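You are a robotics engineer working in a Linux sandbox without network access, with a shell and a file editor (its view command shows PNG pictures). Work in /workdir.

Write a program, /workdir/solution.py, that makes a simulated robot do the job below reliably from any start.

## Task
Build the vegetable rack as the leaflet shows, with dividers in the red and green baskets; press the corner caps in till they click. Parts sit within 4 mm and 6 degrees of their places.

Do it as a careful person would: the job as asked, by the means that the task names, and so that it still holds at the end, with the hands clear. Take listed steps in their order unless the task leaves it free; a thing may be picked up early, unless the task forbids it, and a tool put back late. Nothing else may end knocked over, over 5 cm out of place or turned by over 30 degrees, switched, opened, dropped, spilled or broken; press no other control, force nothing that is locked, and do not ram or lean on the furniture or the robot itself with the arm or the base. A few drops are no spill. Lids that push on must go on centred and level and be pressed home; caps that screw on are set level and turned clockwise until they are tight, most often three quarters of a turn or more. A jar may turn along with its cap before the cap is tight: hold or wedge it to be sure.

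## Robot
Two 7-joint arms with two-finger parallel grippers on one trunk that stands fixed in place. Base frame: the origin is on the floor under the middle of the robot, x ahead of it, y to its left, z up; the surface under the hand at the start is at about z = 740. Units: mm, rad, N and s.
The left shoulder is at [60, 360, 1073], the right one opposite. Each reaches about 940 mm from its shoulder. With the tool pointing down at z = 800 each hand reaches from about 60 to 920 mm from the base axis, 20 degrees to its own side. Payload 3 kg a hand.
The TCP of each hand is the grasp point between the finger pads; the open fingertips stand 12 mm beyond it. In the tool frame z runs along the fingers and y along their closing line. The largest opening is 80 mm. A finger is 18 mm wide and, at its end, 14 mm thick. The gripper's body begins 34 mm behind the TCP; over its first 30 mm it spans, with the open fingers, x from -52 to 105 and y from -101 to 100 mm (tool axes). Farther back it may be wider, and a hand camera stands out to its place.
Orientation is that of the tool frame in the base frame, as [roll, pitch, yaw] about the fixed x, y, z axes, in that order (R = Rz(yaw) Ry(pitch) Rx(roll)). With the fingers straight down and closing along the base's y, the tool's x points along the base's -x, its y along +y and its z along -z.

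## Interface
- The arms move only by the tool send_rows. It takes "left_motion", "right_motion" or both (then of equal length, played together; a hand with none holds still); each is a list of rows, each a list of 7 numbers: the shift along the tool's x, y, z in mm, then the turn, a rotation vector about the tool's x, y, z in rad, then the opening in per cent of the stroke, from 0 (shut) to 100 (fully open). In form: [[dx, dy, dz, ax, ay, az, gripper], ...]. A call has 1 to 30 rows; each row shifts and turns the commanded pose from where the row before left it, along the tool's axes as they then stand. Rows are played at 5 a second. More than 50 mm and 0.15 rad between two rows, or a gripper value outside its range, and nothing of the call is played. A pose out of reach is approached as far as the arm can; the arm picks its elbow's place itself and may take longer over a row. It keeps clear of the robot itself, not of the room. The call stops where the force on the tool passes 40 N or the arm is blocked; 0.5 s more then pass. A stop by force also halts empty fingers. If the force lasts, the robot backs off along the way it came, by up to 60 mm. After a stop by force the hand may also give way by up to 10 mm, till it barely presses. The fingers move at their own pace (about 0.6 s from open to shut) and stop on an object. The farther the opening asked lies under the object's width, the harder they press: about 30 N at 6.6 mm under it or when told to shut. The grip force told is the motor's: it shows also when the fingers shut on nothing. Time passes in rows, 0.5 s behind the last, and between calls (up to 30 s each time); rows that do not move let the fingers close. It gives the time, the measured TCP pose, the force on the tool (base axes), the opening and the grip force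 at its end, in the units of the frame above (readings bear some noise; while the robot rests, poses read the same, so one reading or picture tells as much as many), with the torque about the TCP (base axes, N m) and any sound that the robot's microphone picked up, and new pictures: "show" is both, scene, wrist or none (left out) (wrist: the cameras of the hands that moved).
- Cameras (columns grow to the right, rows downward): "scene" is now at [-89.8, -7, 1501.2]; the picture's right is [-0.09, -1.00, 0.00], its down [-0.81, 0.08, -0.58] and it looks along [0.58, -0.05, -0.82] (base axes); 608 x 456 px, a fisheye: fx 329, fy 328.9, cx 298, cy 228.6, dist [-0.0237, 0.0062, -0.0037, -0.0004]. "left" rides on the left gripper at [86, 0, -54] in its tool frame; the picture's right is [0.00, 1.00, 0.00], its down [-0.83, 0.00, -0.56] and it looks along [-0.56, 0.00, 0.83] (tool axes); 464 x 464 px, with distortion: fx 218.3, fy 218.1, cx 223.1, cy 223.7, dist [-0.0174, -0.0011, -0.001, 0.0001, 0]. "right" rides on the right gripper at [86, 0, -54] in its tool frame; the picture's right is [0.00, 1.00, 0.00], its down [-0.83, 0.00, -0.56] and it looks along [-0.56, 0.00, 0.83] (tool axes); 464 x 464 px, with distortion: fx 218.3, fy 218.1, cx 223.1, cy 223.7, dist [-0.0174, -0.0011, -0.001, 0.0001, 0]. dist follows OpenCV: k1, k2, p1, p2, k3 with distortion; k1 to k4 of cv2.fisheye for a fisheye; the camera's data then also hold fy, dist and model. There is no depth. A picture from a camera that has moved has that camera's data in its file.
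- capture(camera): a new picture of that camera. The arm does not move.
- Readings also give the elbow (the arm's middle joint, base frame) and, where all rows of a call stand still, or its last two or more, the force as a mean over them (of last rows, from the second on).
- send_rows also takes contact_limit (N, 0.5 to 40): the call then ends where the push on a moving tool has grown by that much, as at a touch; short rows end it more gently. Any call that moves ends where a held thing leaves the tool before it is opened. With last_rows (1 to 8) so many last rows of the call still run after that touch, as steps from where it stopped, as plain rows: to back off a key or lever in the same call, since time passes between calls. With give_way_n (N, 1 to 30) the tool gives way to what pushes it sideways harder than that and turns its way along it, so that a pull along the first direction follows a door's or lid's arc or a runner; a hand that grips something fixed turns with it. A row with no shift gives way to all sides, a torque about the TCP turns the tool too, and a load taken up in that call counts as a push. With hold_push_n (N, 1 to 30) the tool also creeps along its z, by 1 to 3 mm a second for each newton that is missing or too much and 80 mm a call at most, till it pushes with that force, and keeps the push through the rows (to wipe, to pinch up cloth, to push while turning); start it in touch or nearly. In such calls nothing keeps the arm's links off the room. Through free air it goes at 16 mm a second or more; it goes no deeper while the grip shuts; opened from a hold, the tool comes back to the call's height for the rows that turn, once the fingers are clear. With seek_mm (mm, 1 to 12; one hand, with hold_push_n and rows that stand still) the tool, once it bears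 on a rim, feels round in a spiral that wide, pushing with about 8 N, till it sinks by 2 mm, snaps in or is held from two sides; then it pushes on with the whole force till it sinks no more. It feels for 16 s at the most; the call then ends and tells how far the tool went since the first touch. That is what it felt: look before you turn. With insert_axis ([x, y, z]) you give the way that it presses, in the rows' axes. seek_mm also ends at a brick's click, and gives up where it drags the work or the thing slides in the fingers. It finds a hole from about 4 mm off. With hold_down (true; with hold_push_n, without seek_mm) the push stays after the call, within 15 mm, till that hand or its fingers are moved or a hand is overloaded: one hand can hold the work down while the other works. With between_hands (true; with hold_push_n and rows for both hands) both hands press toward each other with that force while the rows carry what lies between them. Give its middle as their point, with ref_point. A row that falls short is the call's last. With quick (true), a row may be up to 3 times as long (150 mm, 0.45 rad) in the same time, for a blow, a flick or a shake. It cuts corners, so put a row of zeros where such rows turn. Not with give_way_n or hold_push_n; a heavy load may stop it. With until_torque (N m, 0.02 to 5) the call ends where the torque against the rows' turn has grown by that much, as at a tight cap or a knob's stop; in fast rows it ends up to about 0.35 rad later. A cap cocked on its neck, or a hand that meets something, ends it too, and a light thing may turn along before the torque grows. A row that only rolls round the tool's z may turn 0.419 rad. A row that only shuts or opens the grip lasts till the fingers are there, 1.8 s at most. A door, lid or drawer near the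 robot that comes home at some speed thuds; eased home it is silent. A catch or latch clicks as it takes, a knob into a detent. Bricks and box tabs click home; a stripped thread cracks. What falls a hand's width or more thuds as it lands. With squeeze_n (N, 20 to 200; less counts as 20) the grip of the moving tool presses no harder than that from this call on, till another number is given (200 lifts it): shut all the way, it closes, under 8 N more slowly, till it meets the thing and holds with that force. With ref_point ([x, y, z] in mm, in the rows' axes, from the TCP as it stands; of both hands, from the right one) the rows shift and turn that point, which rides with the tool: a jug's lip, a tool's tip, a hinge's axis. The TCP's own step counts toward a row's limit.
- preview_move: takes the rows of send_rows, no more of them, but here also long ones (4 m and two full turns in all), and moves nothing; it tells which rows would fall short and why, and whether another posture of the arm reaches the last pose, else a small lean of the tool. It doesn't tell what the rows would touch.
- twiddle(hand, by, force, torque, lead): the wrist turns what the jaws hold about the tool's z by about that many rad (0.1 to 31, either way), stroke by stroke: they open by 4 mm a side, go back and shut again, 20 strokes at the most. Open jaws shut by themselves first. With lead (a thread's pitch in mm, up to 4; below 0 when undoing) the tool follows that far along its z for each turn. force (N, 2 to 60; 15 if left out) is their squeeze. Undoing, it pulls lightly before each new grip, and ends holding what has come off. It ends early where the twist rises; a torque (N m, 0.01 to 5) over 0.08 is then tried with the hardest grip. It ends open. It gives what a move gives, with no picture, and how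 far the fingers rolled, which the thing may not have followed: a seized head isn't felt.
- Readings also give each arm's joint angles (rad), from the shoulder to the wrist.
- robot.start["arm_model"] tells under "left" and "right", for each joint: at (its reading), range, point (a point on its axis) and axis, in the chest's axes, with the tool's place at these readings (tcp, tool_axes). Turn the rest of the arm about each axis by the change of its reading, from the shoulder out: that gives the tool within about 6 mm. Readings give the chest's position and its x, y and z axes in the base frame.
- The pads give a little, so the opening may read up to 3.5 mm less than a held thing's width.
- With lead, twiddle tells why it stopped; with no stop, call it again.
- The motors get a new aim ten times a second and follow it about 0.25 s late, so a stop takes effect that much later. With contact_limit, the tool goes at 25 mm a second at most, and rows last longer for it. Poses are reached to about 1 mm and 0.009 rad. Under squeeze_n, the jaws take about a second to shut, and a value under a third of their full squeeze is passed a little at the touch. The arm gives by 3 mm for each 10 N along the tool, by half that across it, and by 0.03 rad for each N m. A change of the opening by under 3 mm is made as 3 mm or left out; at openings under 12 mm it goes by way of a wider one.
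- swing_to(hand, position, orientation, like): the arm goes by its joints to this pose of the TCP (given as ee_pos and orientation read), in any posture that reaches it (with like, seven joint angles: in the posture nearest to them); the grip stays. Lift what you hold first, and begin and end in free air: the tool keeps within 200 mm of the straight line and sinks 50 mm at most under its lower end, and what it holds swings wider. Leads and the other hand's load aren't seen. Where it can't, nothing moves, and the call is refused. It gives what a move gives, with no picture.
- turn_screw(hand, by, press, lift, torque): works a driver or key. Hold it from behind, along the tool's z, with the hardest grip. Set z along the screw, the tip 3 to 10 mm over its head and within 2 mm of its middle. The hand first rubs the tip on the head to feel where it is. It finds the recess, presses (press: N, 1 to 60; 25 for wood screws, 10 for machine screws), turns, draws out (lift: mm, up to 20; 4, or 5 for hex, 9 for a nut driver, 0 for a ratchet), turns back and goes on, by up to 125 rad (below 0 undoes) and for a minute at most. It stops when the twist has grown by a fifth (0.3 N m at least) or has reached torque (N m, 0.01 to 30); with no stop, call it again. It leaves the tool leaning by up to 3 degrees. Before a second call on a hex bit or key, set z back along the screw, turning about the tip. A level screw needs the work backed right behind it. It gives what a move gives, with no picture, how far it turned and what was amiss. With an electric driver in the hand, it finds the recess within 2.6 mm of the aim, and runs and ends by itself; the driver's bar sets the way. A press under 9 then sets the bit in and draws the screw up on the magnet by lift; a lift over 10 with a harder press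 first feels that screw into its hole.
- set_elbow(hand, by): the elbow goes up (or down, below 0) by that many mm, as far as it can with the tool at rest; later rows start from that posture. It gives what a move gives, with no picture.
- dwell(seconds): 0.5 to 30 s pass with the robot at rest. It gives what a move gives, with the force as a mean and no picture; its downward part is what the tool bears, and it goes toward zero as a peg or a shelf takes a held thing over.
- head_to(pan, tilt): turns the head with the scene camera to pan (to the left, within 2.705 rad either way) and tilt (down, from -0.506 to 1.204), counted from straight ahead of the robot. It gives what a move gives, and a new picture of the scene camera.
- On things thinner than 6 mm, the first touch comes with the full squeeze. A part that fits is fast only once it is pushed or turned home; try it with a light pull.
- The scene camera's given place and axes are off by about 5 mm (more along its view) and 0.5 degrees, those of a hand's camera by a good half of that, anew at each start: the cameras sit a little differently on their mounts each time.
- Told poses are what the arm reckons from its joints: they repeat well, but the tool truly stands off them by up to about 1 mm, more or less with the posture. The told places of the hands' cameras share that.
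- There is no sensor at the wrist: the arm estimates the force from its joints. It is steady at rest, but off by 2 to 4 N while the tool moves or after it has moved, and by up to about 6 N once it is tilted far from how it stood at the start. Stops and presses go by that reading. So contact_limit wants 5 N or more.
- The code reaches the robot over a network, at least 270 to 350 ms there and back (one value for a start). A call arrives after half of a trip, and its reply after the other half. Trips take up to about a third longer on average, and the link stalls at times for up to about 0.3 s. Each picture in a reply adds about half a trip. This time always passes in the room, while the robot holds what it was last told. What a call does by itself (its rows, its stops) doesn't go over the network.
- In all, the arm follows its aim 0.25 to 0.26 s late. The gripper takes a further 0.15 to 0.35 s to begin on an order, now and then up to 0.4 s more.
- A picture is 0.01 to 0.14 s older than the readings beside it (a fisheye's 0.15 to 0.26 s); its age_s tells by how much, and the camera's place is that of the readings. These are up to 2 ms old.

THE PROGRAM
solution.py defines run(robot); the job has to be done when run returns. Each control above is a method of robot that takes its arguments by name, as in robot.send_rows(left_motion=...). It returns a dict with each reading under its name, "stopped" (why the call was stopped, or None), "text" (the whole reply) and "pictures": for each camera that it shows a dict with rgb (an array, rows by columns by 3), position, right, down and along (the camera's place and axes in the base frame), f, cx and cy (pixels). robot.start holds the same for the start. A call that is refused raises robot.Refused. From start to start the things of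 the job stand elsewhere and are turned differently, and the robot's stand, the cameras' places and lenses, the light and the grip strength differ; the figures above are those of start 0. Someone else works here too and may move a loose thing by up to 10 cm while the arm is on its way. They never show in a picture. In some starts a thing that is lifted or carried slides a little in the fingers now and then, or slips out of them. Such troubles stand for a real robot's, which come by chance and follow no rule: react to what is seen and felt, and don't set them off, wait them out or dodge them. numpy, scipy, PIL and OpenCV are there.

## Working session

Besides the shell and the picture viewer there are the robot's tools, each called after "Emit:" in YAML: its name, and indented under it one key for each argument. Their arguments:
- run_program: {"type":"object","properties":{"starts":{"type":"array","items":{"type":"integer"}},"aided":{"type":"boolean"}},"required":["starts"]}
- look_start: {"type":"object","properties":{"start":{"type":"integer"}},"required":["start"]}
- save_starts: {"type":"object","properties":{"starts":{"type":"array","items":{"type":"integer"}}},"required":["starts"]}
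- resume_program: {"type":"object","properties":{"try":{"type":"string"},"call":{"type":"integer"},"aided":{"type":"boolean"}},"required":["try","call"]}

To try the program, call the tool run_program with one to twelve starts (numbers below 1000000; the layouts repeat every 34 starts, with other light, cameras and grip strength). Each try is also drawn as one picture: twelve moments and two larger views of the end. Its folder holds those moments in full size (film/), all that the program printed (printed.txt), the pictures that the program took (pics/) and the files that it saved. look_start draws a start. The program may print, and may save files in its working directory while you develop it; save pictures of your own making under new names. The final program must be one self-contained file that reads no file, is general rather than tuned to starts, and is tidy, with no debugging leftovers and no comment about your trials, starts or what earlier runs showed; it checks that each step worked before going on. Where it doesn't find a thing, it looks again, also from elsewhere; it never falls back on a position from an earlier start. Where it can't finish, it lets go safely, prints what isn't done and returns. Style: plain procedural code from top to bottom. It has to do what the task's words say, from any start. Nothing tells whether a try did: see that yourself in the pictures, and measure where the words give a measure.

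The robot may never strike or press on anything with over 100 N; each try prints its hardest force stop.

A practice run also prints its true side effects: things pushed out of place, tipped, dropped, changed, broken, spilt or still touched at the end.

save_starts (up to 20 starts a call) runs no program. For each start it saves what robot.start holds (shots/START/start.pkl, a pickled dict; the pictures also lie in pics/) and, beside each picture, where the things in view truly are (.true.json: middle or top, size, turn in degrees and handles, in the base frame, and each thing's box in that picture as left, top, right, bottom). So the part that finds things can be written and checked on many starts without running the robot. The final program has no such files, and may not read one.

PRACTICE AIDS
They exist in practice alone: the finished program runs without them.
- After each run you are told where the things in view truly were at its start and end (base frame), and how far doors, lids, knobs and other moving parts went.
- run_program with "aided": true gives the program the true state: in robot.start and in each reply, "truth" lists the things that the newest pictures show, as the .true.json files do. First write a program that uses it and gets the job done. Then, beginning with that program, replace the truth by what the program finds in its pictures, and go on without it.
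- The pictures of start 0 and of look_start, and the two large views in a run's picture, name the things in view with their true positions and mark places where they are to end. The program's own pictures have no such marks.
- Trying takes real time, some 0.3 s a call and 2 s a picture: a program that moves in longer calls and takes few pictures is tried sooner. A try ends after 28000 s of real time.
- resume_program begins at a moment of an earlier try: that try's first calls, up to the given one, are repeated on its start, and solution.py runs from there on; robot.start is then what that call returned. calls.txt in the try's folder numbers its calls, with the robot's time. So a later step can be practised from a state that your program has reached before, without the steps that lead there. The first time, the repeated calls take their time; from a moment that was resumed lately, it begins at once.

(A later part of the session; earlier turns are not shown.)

View /workdir/v/m1.png

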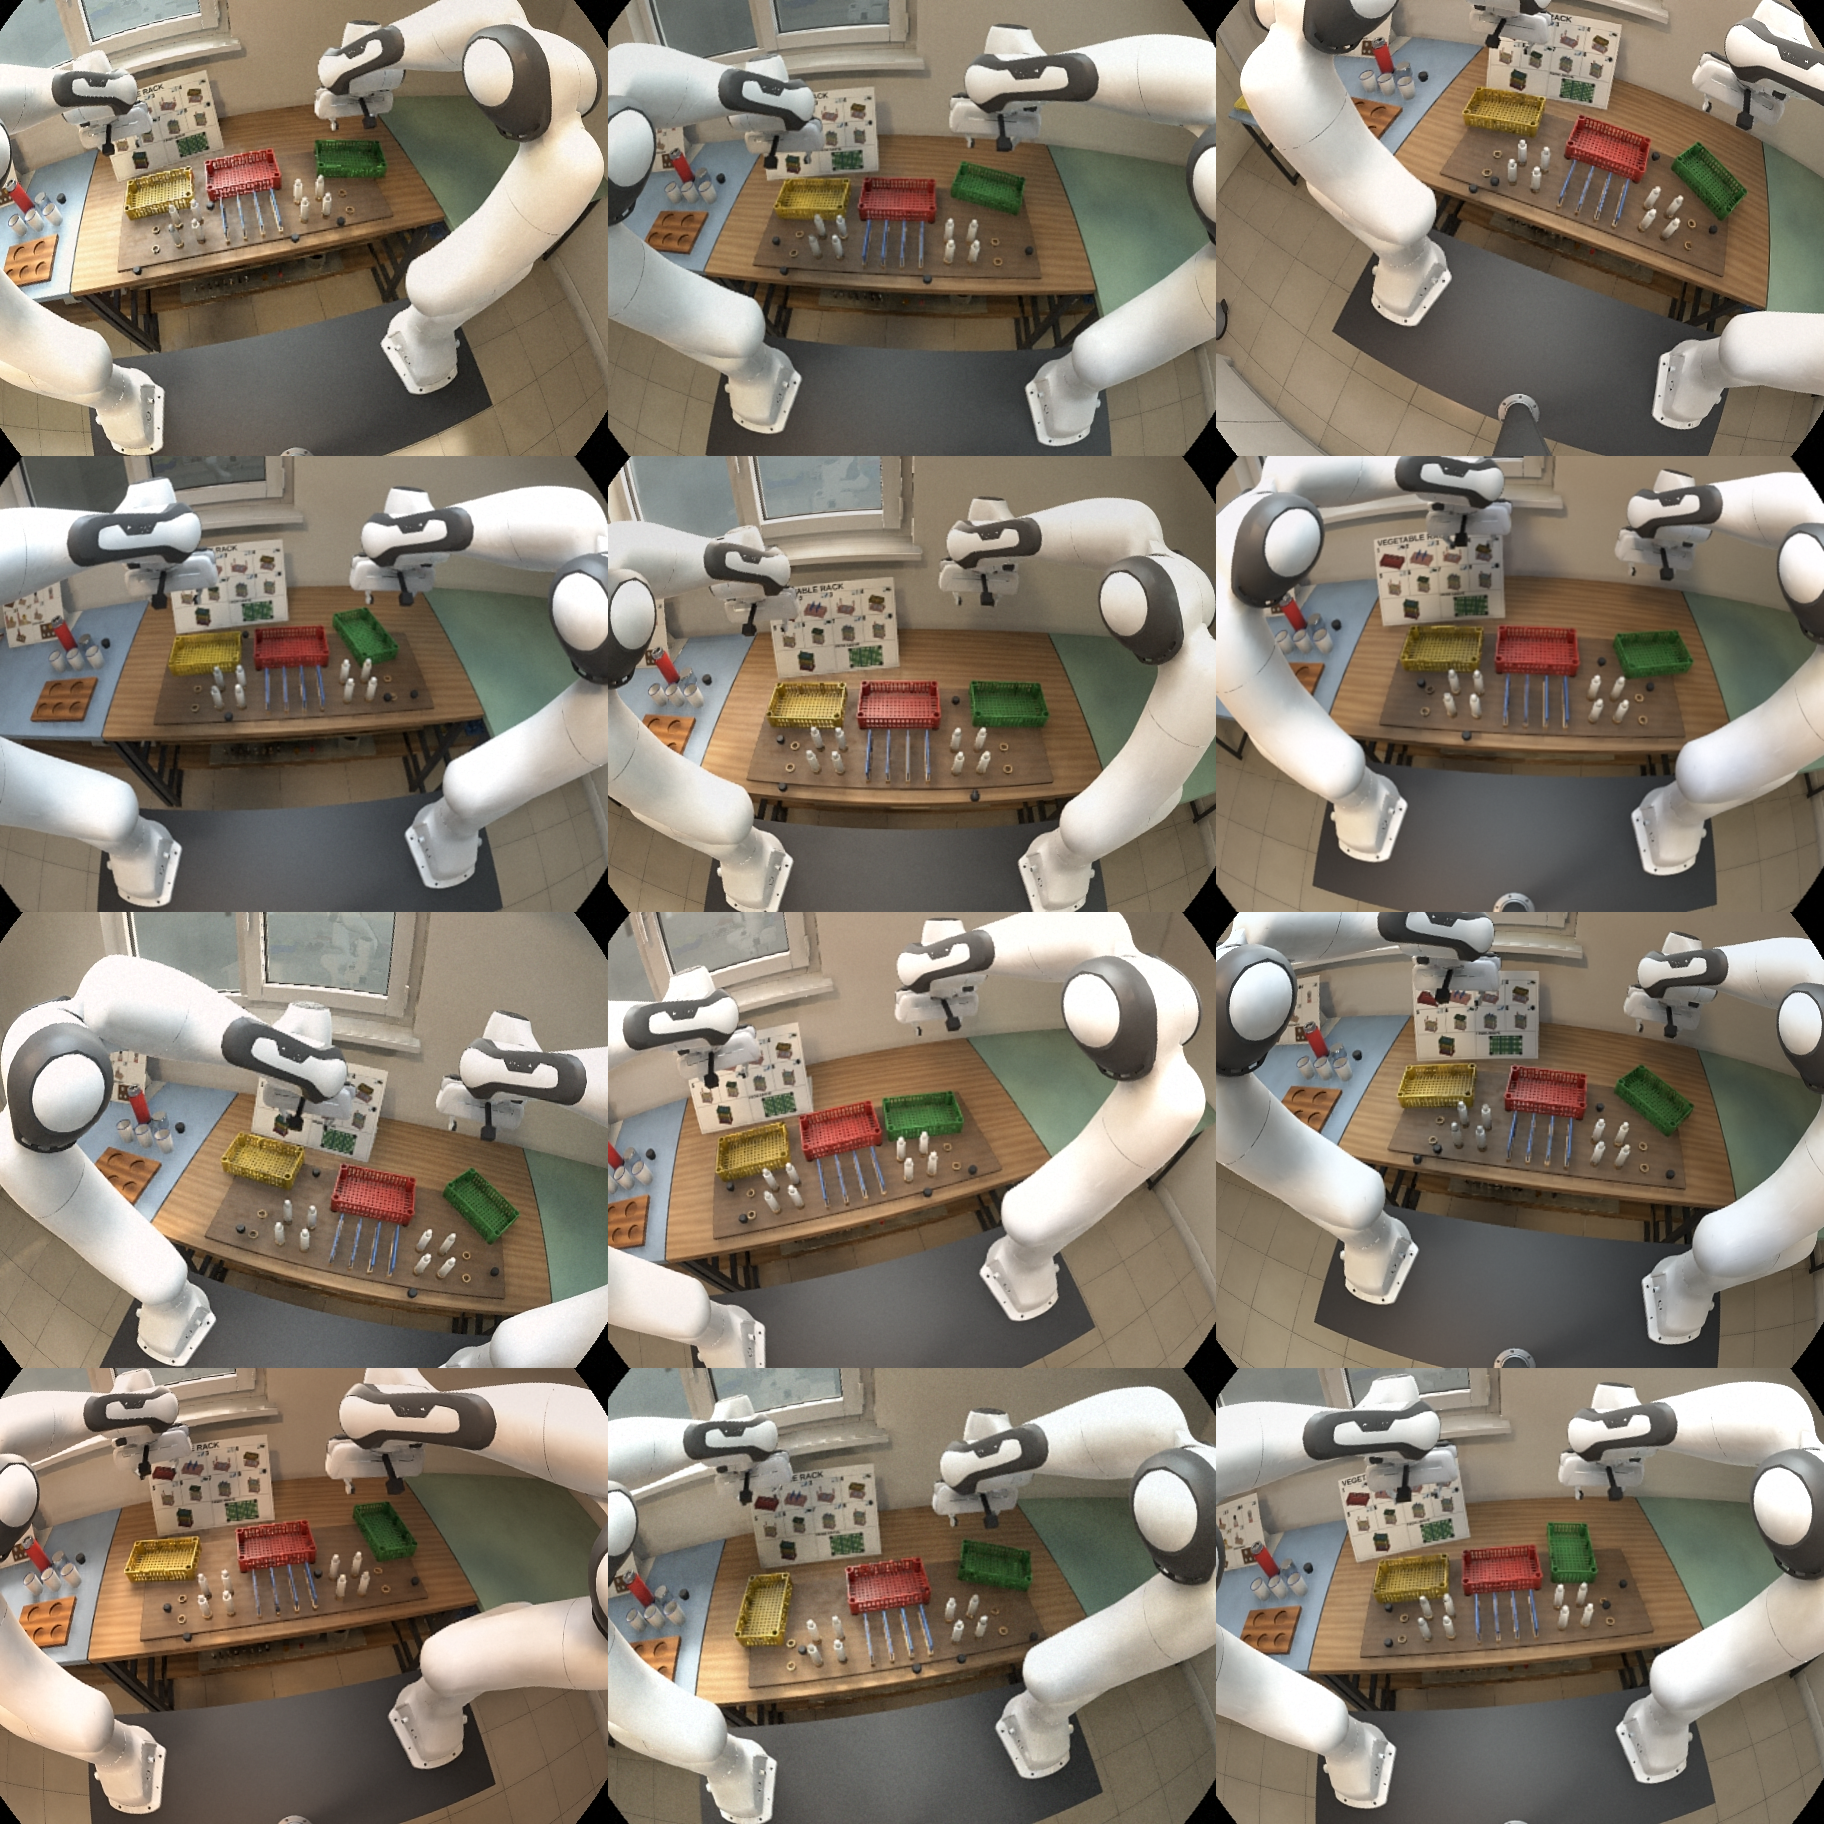

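View /workdir/v/m2.png

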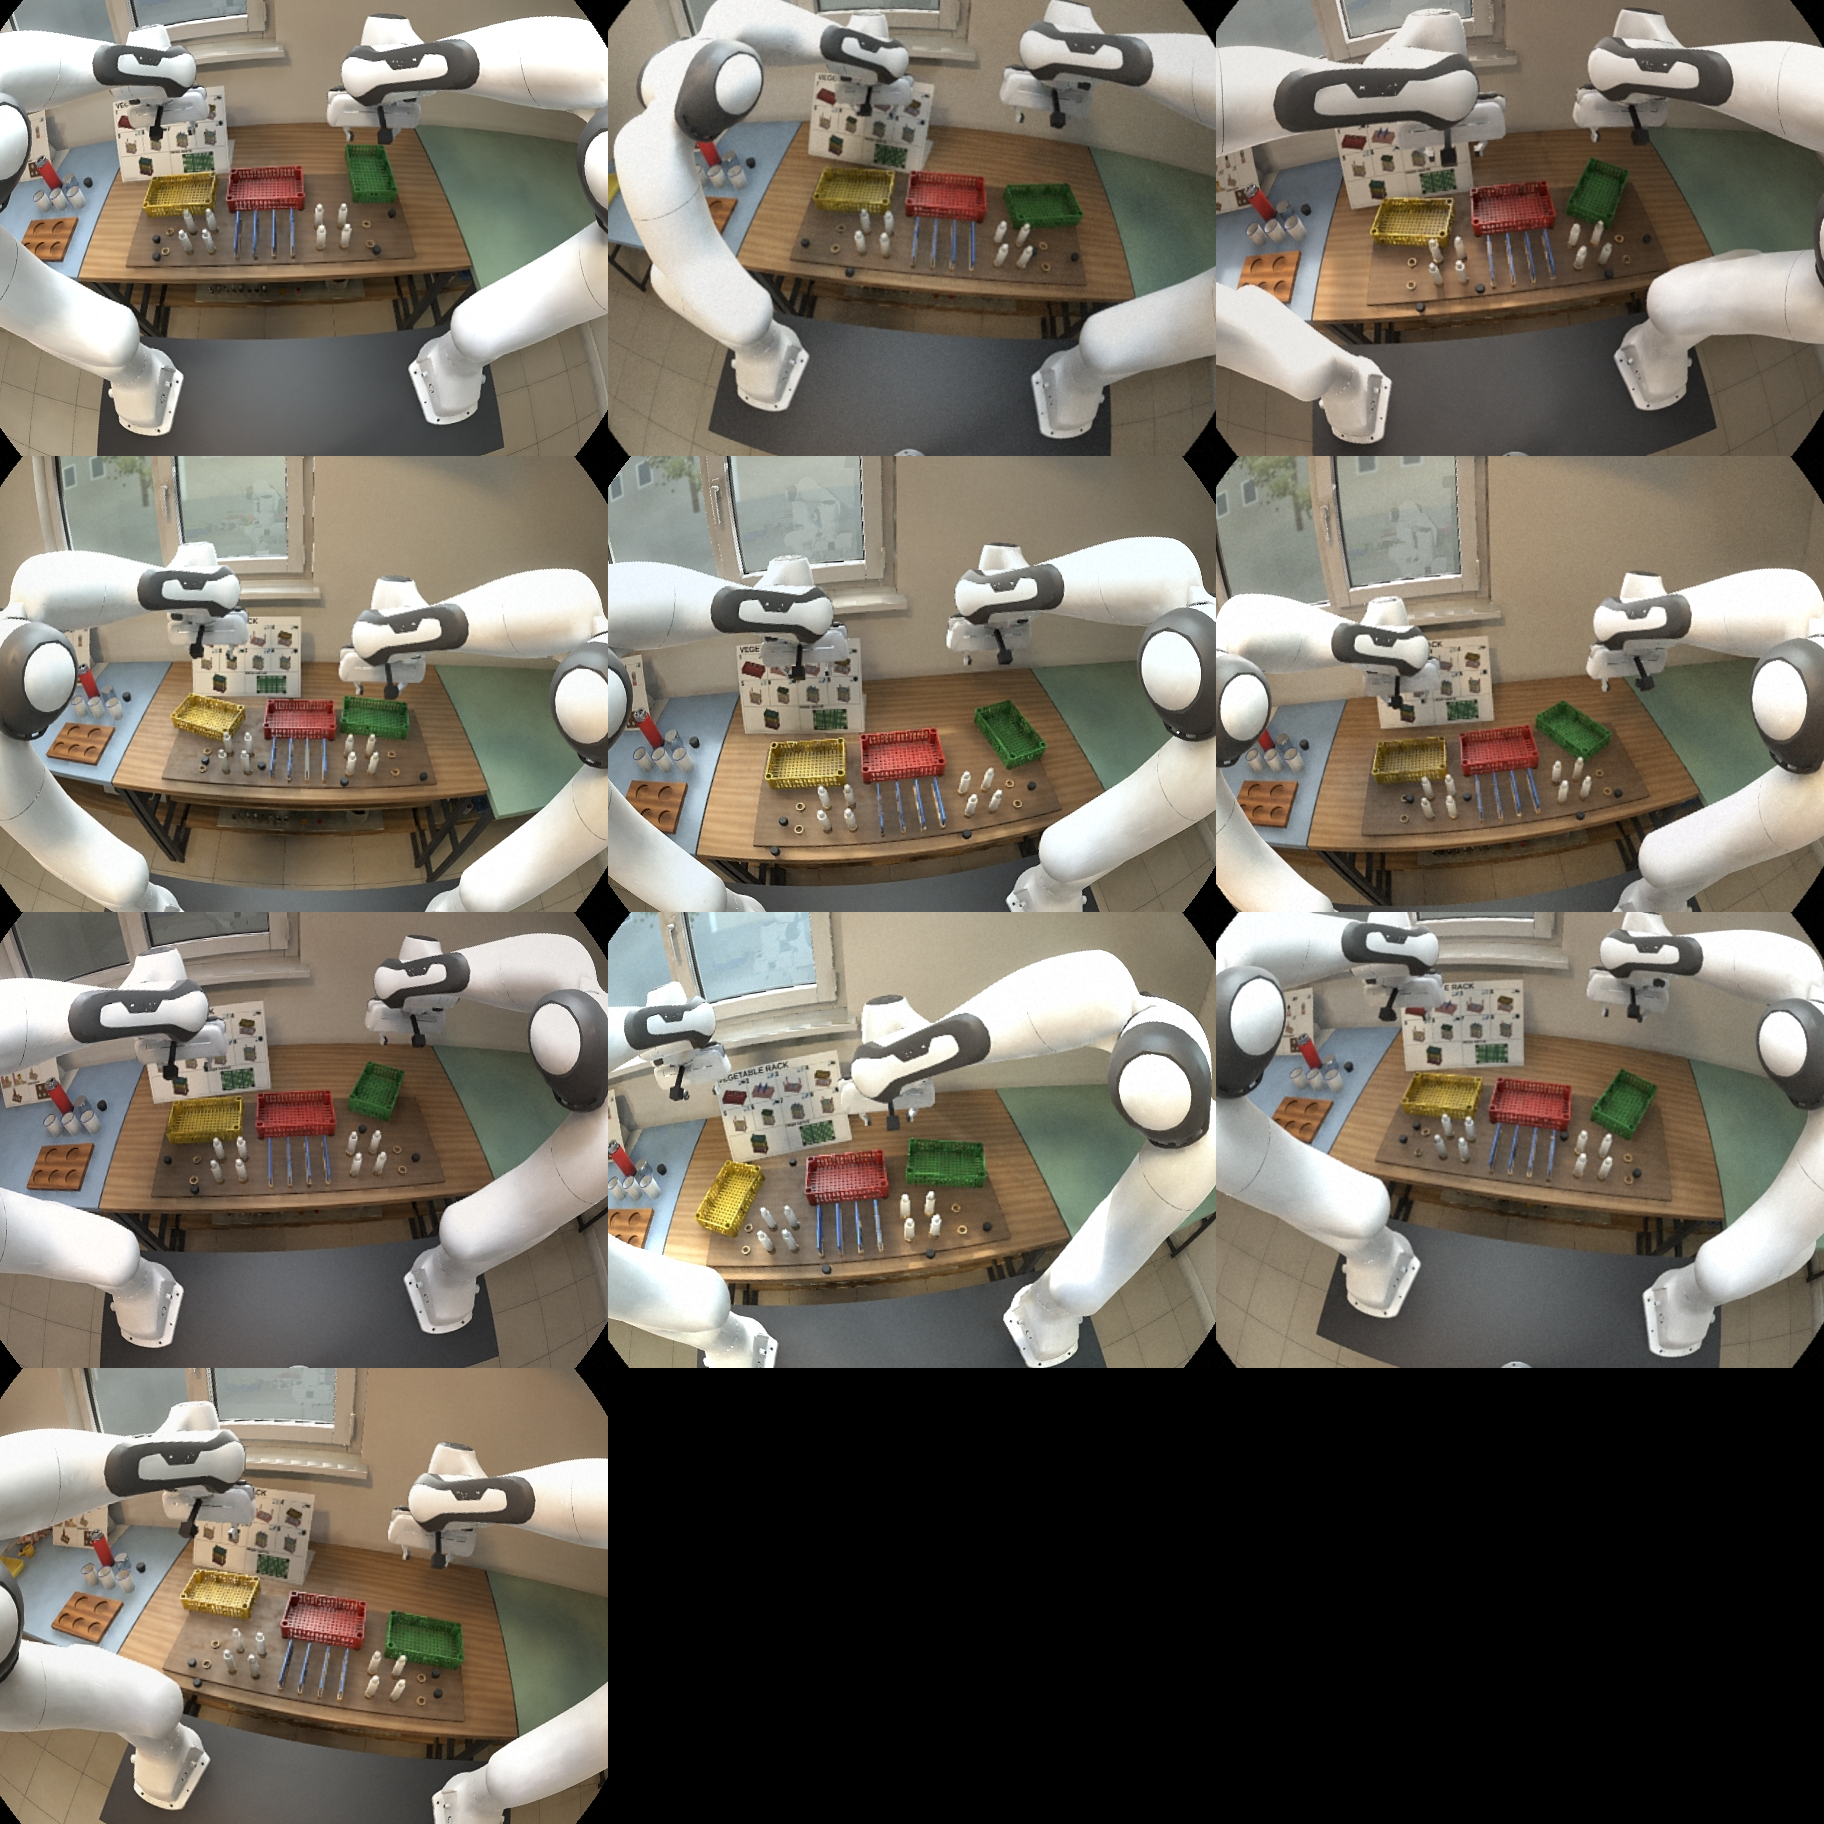

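```bash
mkdir -p /workdir/dev && cd /workdir/dev && cat > lib0.py <<'EOF'
import numpy as np, time, pickle
from scipy.spatial.transform import Rotation as Rot
DOWN = np.array([[-1.,0,0],[0,1,0],[0,0,-1]])
S = {}
def rz(a): return Rot.from_rotvec([0,0,a]).as_matrix()
def down(yaw=0., pitch=0.):
    return rz(yaw) @ Rot.from_rotvec([0,pitch,0]).as_matrix() @ DOWN
def pose(h):
    r=S['last']; return np.array(r[h+'_ee_pos'],float), Rot.from_euler('xyz', r[h+'_orientation']).as_matrix()
def rows_between(p0,R0,p1,R1,g,step=45.,turn=0.14,n=None):
    w=Rot.from_matrix(R0.T@R1).as_rotvec()
    n=n or max(1,int(np.ceil(max(np.linalg.norm(p1-p0)/step,np.linalg.norm(w)/turn))))
    rows=[];R=R0;dR=Rot.from_rotvec(w/n).as_matrix()
    for i in range(n):
        rows.append([*map(float,R.T@(p1-p0)/n),*map(float,w/n),float(g)]);R=R@dR
    return rows
def send(h,rows,**k):
    r=S['robot'].send_rows(**{h+'_motion':rows},**k);S['last']=r
    if r['stopped']: print('STOPPED',r['stopped'])
    return r
def go(h,p,R=None,g=None,step=45.,show=None,hold=0,**k):
    p0,R0=pose(h); R=R0 if R is None else R
    if g is not None: S[h+'g']=g
    rows=rows_between(p0,R0,np.array(p,float),R,S[h+'g'],step)+[[0,0,0,0,0,0,float(S[h+'g'])]]*hold
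    while len(rows)>30:
        send(h,rows[:30],**k);rows=rows[30:]
    if show: k['show']=show
    r=send(h,rows,**k)
    p1,R1=pose(h)
    print(h,'t',r['time'],'go',np.round(p,1),'err',np.round(p1-p,1),np.round(Rot.from_matrix(R1@R.T).as_rotvec(),4),'F',r[h+'_ft_force'],'w',r[h+'_gripper_width'])
    return r
def init(robot):
    S['robot']=robot;S['last']=robot.start;S['leftg']=S['rightg']=100
EOF
cat > e1.py <<'EOF'
def run(robot):
    init(robot)
    print(robot.start.get('truth'))
    go('left',[450,400,1100],down())
    r=go('right',[520,-80,950],down(),show='wrist',hold=2)
    print(r['text']); print(r.keys()); print(r.get('truth'))
    go('right',[540,-80,860],down(),show='wrist',hold=2)
    go('right',[560,-120,830],down(),show='wrist',hold=2)
    go('right',[520,-120,900],down(0,0.597),show='wrist',hold=2)
    go('right',[480,-130,830],down(0,0.597),show='wrist',hold=2)
    go('right',[400,-200,900],down(),show='wrist',hold=2)
    go('right',[360,-270,880],down(),show='wrist',hold=2)
    go('right',[380,-80,850],down(),show='wrist',hold=2)
    go('right',[380,-80,950],down())
    go('right',[380,-400,950],down())
    go('right',[380,-400,870],down(),show='wrist',hold=2)
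    go('right',[380,-400,950],down())
    go('left',[400,290,950],down())
    go('left',[400,290,870],down(),show='wrist',hold=2)
    go('left',[280,290,830],down(),show='wrist',hold=2)
    go('left',[280,280,780],down(),show='wrist',hold=2)
    go('left',[280,280,950],down())
    go('left',[520,195,950],down())
    go('left',[520,195,850],down(),show='wrist',hold=2)
    go('left',[520,195,950],down())
EOF
cat > mk.sh <<'EOF'
#!/bin/bash
cd /workdir/dev; cat "$@" > ../solution.py; python3 -m py_compile ../solution.py && echo built
EOF
chmod +x mk.sh; ./mk.sh lib0.py e1.py
```

```text
built
```

Emit:
run_program:
  starts: [0]
  aided: true

```text
start 0: the program ran to its end; ended at 45 s after 21 calls; force stops 0; side effects: none; picture: runs/004_start0/film.png
truly, at the start (base frame, mm): yellow rack basket middle [520.0, 195.0, 777.0], turned -90.0 degrees; green rack basket middle [558.0, -379.0, 777.0], turned -152.0 degrees; rack post middle [385.0, 70.0, 800.0], turned -90.0 degrees; rack post middle [385.0, 135.0, 800.0], turned -90.0 degrees; rack post middle [315.0, 70.0, 800.0], turned -90.0 degrees; rack post middle [315.0, 135.0, 800.0], turned -90.0 degrees; rack post middle [385.0, -230.0, 800.0], turned -90.0 degrees; rack post middle [385.0, -295.0, 800.0], turned -90.0 degrees; rack post middle [315.0, -230.0, 800.0], turned -90.0 degrees; rack post middle [315.0, -295.0, 800.0], turned -90.0 degrees; basket divider middle [350.0, -5.0, 780.0], turned -90.0 degrees; basket divider middle [350.0, -55.0, 780.0], turned -90.0 degrees; basket divider middle [350.0, -105.0, 780.0], turned -90.0 degrees; basket divider middle [350.0, -155.0, 780.0], turned -90.0 degrees; corner cap middle [384.0, 305.0, 765.0], turned 124.0 degrees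; corner cap middle [276.0, 280.0, 765.0], turned -112.0 degrees
truly, at the end (base frame, mm): yellow rack basket middle [520.0, 195.0, 777.0], turned -90.0 degrees; green rack basket middle [558.0, -379.0, 777.0], turned -152.0 degrees; rack post middle [385.0, 70.0, 800.0], turned -90.0 degrees; rack post middle [315.0, 70.0, 800.0], turned -90.0 degrees; rack post middle [385.0, -230.0, 800.0], turned -90.0 degrees; rack post middle [385.0, -295.0, 800.0], turned -90.0 degrees; rack post middle [315.0, -230.0, 800.0], turned -90.0 degrees; rack post middle [315.0, -295.0, 800.0], turned -90.0 degrees; basket divider middle [350.0, -5.0, 780.0], turned -90.0 degrees; basket divider middle [350.0, -55.0, 780.0], turned -90.0 degrees; basket divider middle [350.0, -105.0, 780.0], turned -90.0 degrees; basket divider middle [350.0, -155.0, 780.0], turned -90.0 degrees; corner cap middle [257.0, -183.0, 753.0], turned -131.0 degrees; corner cap middle [308.0, -442.0, 765.0], turned -21.0 degrees; vegetable rack leaflet middle [755.0, 150.0, 873.0], turned -82.0 degrees; red rack basket middle [520.0, -80.0, 781.0], turned -90.0 degrees
0, -105.0, 780.0], 'size': [4.0, 127.0, 56.0], 'yaw': -90.0, 'tilt': 0, 'foot_top_z': [752.0, 808.0]}, {'name': 'basket divider', 'centre': [350.0, -155.0, 780.0], 'size': [4.0, 127.0, 56.0], 'yaw': -90.0, 'tilt': 0, 'foot_top_z': [752.0, 808.0]}, {'name': 'corner cap', 'centre': [384.0, 305.0, 765.0], 'size': [25.0, 25.0, 27.0], 'yaw': 124.0, 'tilt': 0, 'foot_top_z': [752.0, 779.0]}, {'name': 'corner cap', 'centre': [276.0, 280.0, 765.0], 'size': [25.0, 25.0, 27.0], 'yaw': -112.0, 'tilt': 0, 'foot_top_z': [752.0, 779.0]}]
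right t 7.6 go [540 -80 860] err [-0.3 -0.3  0.4] [0.0006 0.     0.0016] F [-0.5, 0.2, -0.4] w 80.1
right t 9.4 go [ 560 -120  830] err [ 0.1 -0.5 -0.3] [0.0006 0.     0.0016] F [-0.9, 0.5, -0.8] w 80.1
right t 11.9 go [ 520 -120  900] err [-0.3  0.5  0.8] [-0.0046  0.     -0.0004] F [-2.2, 0.2, 0.2] w 80.1
right t 13.7 go [ 480 -130  830] err [ 0.1  0.4 -0.4] [ 0.0046  0.002  -0.0016] F [-0.4, 0.3, 1.8] w 80.1
right t 16.1 go [ 400 -200  900] err [-0.7 -0.6 -0.6] [-0.0056 -0.004  -0.0006] F [-0.4, -0.5, 0.7] w 80.1
right t 18.0 go [ 360 -270  880] err [-0.5  0.8  0.5] [ 0.0036 -0.002   0.0006] F [-0.6, -0.2, 0.5] w 80.1
right t 20.4 go [380 -80 850] err [ 0.5 -0.1 -0.9] [-0.0016  0.     -0.0016] F [0.2, 0.4, -0.2] w 80.1
right t 22.1 go [380 -80 950] err [0.3 0.  0.1] [0.0016 0.003  0.0006] F [-2.1, 0.2, 1.8] w 80.1
right t 24.6 go [ 380 -400  950] err [-0.6 -0.5  0.1] [0.0056 0.005  0.0004] F [-1.0, 0.2, 0.1] w 80.1
right t 26.3 go [ 380 -400  870] err [ 0.7  0.6 -0.1] [-0.0086 -0.003  -0.0016] F [-1.5, 0.2, 0.7] w 80.1
right t 27.7 go [ 380 -400  950] err [ 0.3 -1.3 -0.5] [ 0.0006 -0.005  -0.0036] F [-0.8, -1.3, -1.8] w 80.1
left t 29.5 go [400 290 950] err [-0.2  0.  -0.6] [0.0016 0.     0.0016] F [-1.4, -0.6, 0.2] w 80.1
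left t 31.4 go [400 290 870] err [-0.3 -0.2  0.4] [ 0.0004 -0.     -0.0004] F [-0.3, -1.4, 0.8] w 80.1
left t 34.6 go [280 290 830] err [27.6  0.   9.3] [-0.0036 -0.002  -0.0006] F [-0.3, -1.9, -1.8] w 80.1
left t 36.5 go [280 280 780] err [ 0.3  0.2 -0.2] [0.0036 0.     0.0006] F [-0.4, -1.1, -0.5] w 80.1
left t 38.1 go [280 280 950] err [   0.3    0.3 -155.4] [0.0036 0.     0.0006] F [-0.4, -1.9, -1.9] w 80.1
left t 41.1 go [520 195 950] err [-0.9 -0.2 -0.2] [-0.0036  0.003  -0.0016] F [-0.2, -0.2, -2.1] w 80.1
left t 43.0 go [520 195 850] err [-0.6  0.3 -0.3] [-0.0036  0.     -0.0016] F [-0.4, -1.4, 0.4] w 80.1
left t 44.6 go [520 195 950] err [ 0.6 -0.3  0.3] [ 0.0056 -0.004  -0.0004] F [0.4, -0.5, -1.7] w 80.1
```

```bash
cd /workdir; ls -R runs/004_start0 | head -70; head -c 3000 runs/004_start0/printed.txt | tail -c 1000; echo; cat runs/004_start0/calls.txt | cut -c1-200 | head; cat > dev/mont.py <<'EOF'
import sys
from PIL import Image
# mont.py out cols scale files...
out=sys.argv[1];cols=int(sys.argv[2]);sc=float(sys.argv[3]);fs=sys.argv[4:]
ims=[Image.open(f).convert('RGB') for f in fs]
ims=[i.resize((int(i.width*sc),int(i.height*sc)),Image.LANCZOS) for i in ims]
w=max(i.width for i in ims);h=max(i.height for i in ims)
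W=Image.new('RGB',(w*cols,h*((len(ims)+cols-1)//cols)))
for k,i in enumerate(ims):W.paste(i,((k%cols)*w,(k//cols)*h))
W.save(out)
EOF
```

```text
runs/004_start0:
calls.txt
film
film.png
pics
printed.txt
solution.py

runs/004_start0/film:
00_0s.png
01_6s.png
02_6s.png
03_12s.png
04_18s.png
05_25s.png
06_25s.png
07_31s.png
08_36s.png
09_43s.png
10_43s.png
11_45s.png

runs/004_start0/pics:
000_left.json
000_left.png
000_right.json
000_right.png
000_scene.json
000_scene.png
002_right.json
002_right.png
004_right.json
004_right.png
005_right.json
005_right.png
006_right.json
006_right.png
008_right.json
008_right.png
009_right.json
009_right.png
010_right.json
010_right.png
012_right.json
012_right.png
016_right.json
016_right.png
019_left.json
019_left.png
021_left.json
021_left.png
022_left.json
022_left.png
026_left.json
026_left.png
: 'corner cap', 'centre': [384.0, 305.0, 765.0], 'size': [25.0, 25.0, 27.0], 'yaw': 124.0, 'tilt': 0, 'foot_top_z': [752.0, 779.0]}, {'name': 'corner cap', 'centre': [276.0, 280.0, 765.0], 'size': [25.0, 25.0, 27.0], 'yaw': -112.0, 'tilt': 0, 'foot_top_z': [752.0, 779.0]}]
left t 2.9 go [ 450  400 1100] err [ 0.6 -0.6 -0.4] [ 0.0004 -0.     -0.0004] F [-0.8, -0.5, -1.7] w 80.1
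right t 5.6 go [520 -80 950] err [ 0.8  0.6 -0.1] [0.0006 0.     0.0016] F [-0.6, -0.1, 1.9] w 80.1
time: 5.6
left_ee_pos: [450.6, 399.5, 1099.6]
left_orientation: [-3.142, 0.0, -3.142]
left_ft_force: [-0.9, -1.0, -1.2]
left_mean force: [-0.65, -1.1, -1.16]
left_ft_torque: [0.16, -0.07, 0.09]
left_gripper_width: 80.1
left_finger_force: 0.0
left_joint angles: [0.045, -0.506, -0.131, 2.496, -0.068, 1.148, -0.042]
left_elbow: [-21.0, 374.0, 1389.0]
right_ee_pos: [520.8, -79.4, 949.9]
right_orientation: [3.141, 0.0, -3.14]
right_ft_force: [-0.6, -0.1, 1.9]
right_mean force: [-0.31, 0.25, 1.46]
right_ft_torque: [-0.06
1 2.9 s send_rows
2 5.6 s send_rows
3 7.6 s send_rows
4 9.4 s send_rows
5 11.9 s send_rows
6 13.7 s send_rows
7 16.1 s send_rows
8 18.0 s send_rows
9 20.4 s send_rows
10 22.1 s send_rows
```

```bash
cd /workdir; p=runs/004_start0/pics; python3 dev/mont.py v/a.png 2 2 $p/004_right.png $p/005_right.png $p/006_right.png $p/008_right.png; python3 dev/mont.py v/b.png 2 2 $p/010_right.png $p/012_right.png $p/021_left.png $p/022_left.png; sed -n 20,45p runs/004_start0/printed.txt | cut -c1-900
```

```text
right_finger_force: 0.0
right_joint angles: [0.237, 0.143, 0.312, 2.236, -0.063, 0.771, 0.59]
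right_elbow: [172.9, -306.9, 1375.0]
right joints allow a turn about the tool's z of: [1.396, -4.887]
chest position: [-0.1, -0.0, 1073.2]
chest axes: [[1.0, 0.0001, 0.0], [-0.0001, 1.0, -0.0001], [0.0, 0.0001, 1.0]]
head pan, tilt: [-0.094, 0.953]
dict_keys(['stopped', 'text', 'time', 'left_ee_pos', 'left_orientation', 'left_ft_force', 'left_mean force', 'left_ft_torque', 'left_gripper_width', 'left_finger_force', 'left_joint angles', 'left_elbow', 'right_ee_pos', 'right_orientation', 'right_ft_force', 'right_mean force', 'right_ft_torque', 'right_gripper_width', 'right_finger_force', 'right_joint angles', 'right_elbow', "right joints allow a turn about the tool's z of", 'chest position', 'chest axes', 'head pan, tilt', 'truth', 'pictures'])
[{'name': 'yellow rack basket', 'centre': [520.0, 195.0, 777.0], 'size': [230.0, 140.0, 50.0], 'yaw': -90.0, 'tilt': 0, 'foot_top_z': [752.0, 802.0]}, {'name': 'green rack basket', 'centre': [558.0, -379.0, 777.0], 'size': [230.0, 140.0, 50.0], 'yaw': -152.0, 'tilt': 0, 'foot_top_z': [752.0, 802.0]}, {'name': 'rack post', 'centre': [385.0, 70.0, 800.0], 'size': [22.0, 22.0, 96.0], 'yaw': -90.0, 'tilt': 0, 'foot_top_z': [752.0, 848.0]}, {'name': 'rack post', 'centre': [385.0, 135.0, 800.0], 'size': [22.0, 22.0, 96.0], 'yaw': -90.0, 'tilt': 0, 'foot_top_z': [752.0, 848.0]}, {'name': 'rack post', 'centre': [315.0, 70.0, 800.0], 'size': [22.0, 22.0, 96.0], 'yaw': -90.0, 'tilt': 0, 'foot_top_z': [752.0, 848.0]}, {'name': 'rack post', 'centre': [315.0, 135.0, 800.0], 'size': [22.0, 22.0, 96.0], 'yaw': -90.0, 'tilt': 0, 'foot_top_z': [752.0, 848.0]}, {'name': 'rack post', 'centre': [385.0, -230
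right t 7.6 go [540 -80 860] err [-0.3 -0.3  0.4] [0.0006 0.     0.0016] F [-0.5, 0.2, -0.4] w 80.1
right t 9.4 go [ 560 -120  830] err [ 0.1 -0.5 -0.3] [0.0006 0.     0.0016] F [-0.9, 0.5, -0.8] w 80.1
right t 11.9 go [ 520 -120  900] err [-0.3  0.5  0.8] [-0.0046  0.     -0.0004] F [-2.2, 0.2, 0.2] w 80.1
right t 13.7 go [ 480 -130  830] err [ 0.1  0.4 -0.4] [ 0.0046  0.002  -0.0016] F [-0.4, 0.3, 1.8] w 80.1
right t 16.1 go [ 400 -200  900] err [-0.7 -0.6 -0.6] [-0.0056 -0.004  -0.0006] F [-0.4, -0.5, 0.7] w 80.1
right t 18.0 go [ 360 -270  880] err [-0.5  0.8  0.5] [ 0.0036 -0.002   0.0006] F [-0.6, -0.2, 0.5] w 80.1
right t 20.4 go [380 -80 850] err [ 0.5 -0.1 -0.9] [-0.0016  0.     -0.0016] F [0.2, 0.4, -0.2] w 80.1
right t 22.1 go [380 -80 950] err [0.3 0.  0.1] [0.0016 0.003  0.0006] F [-2.1, 0.2, 1.8] w 80.1
right t 24.6 go [ 380 -400  950] err [-0.6 -0.5  0.1] [0.0056 0.005  0.0004] F [-1.0, 0.2, 0.1] w 80.1
right t 26.3 go [ 380 -400  870] err [ 0.7  0.6 -0.1] [-0.0086 -0.003  -0.0016] F [-1.5, 0.2, 0.7] w 80.1
right t 27.7 go [ 380 -400  950] err [ 0.3 -1.3 -0.5] [ 0.0006 -0.005  -0.0036] F [-0.8, -1.3, -1.8] w 80.1
left t 29.5 go [400 290 950] err [-0.2  0.  -0.6] [0.0016 0.     0.0016] F [-1.4, -0.6, 0.2] w 80.1
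left t 31.4 go [400 290 870] err [-0.3 -0.2  0.4] [ 0.0004 -0.     -0.0004] F [-0.3, -1.4, 0.8] w 80.1
left t 34.6 go [280 290 830] err [27.6  0.   9.3] [-0.0036 -0.002  -0.0006] F [-0.3, -1.9, -1.8] w 80.1
left t 36.5 go [280 280 780] err [ 0.3  0.2 -0.2] [0.0036 0.     0.0006] F [-0.4, -1.1, -0.5] w 80.1
left t 38.1 go [280 280 950] err [   0.3    0.3 -155.4] [0.0036 0.     0.0006] F [-0.4, -1.9, -1.9] w 80.1
left t 41.1 go [520 195 950] err [-0.9 -0.2 -0.2] [-0.0036  0.003  -0.0016] F [-0.2, -0.2, -2.1] w 80.1
```

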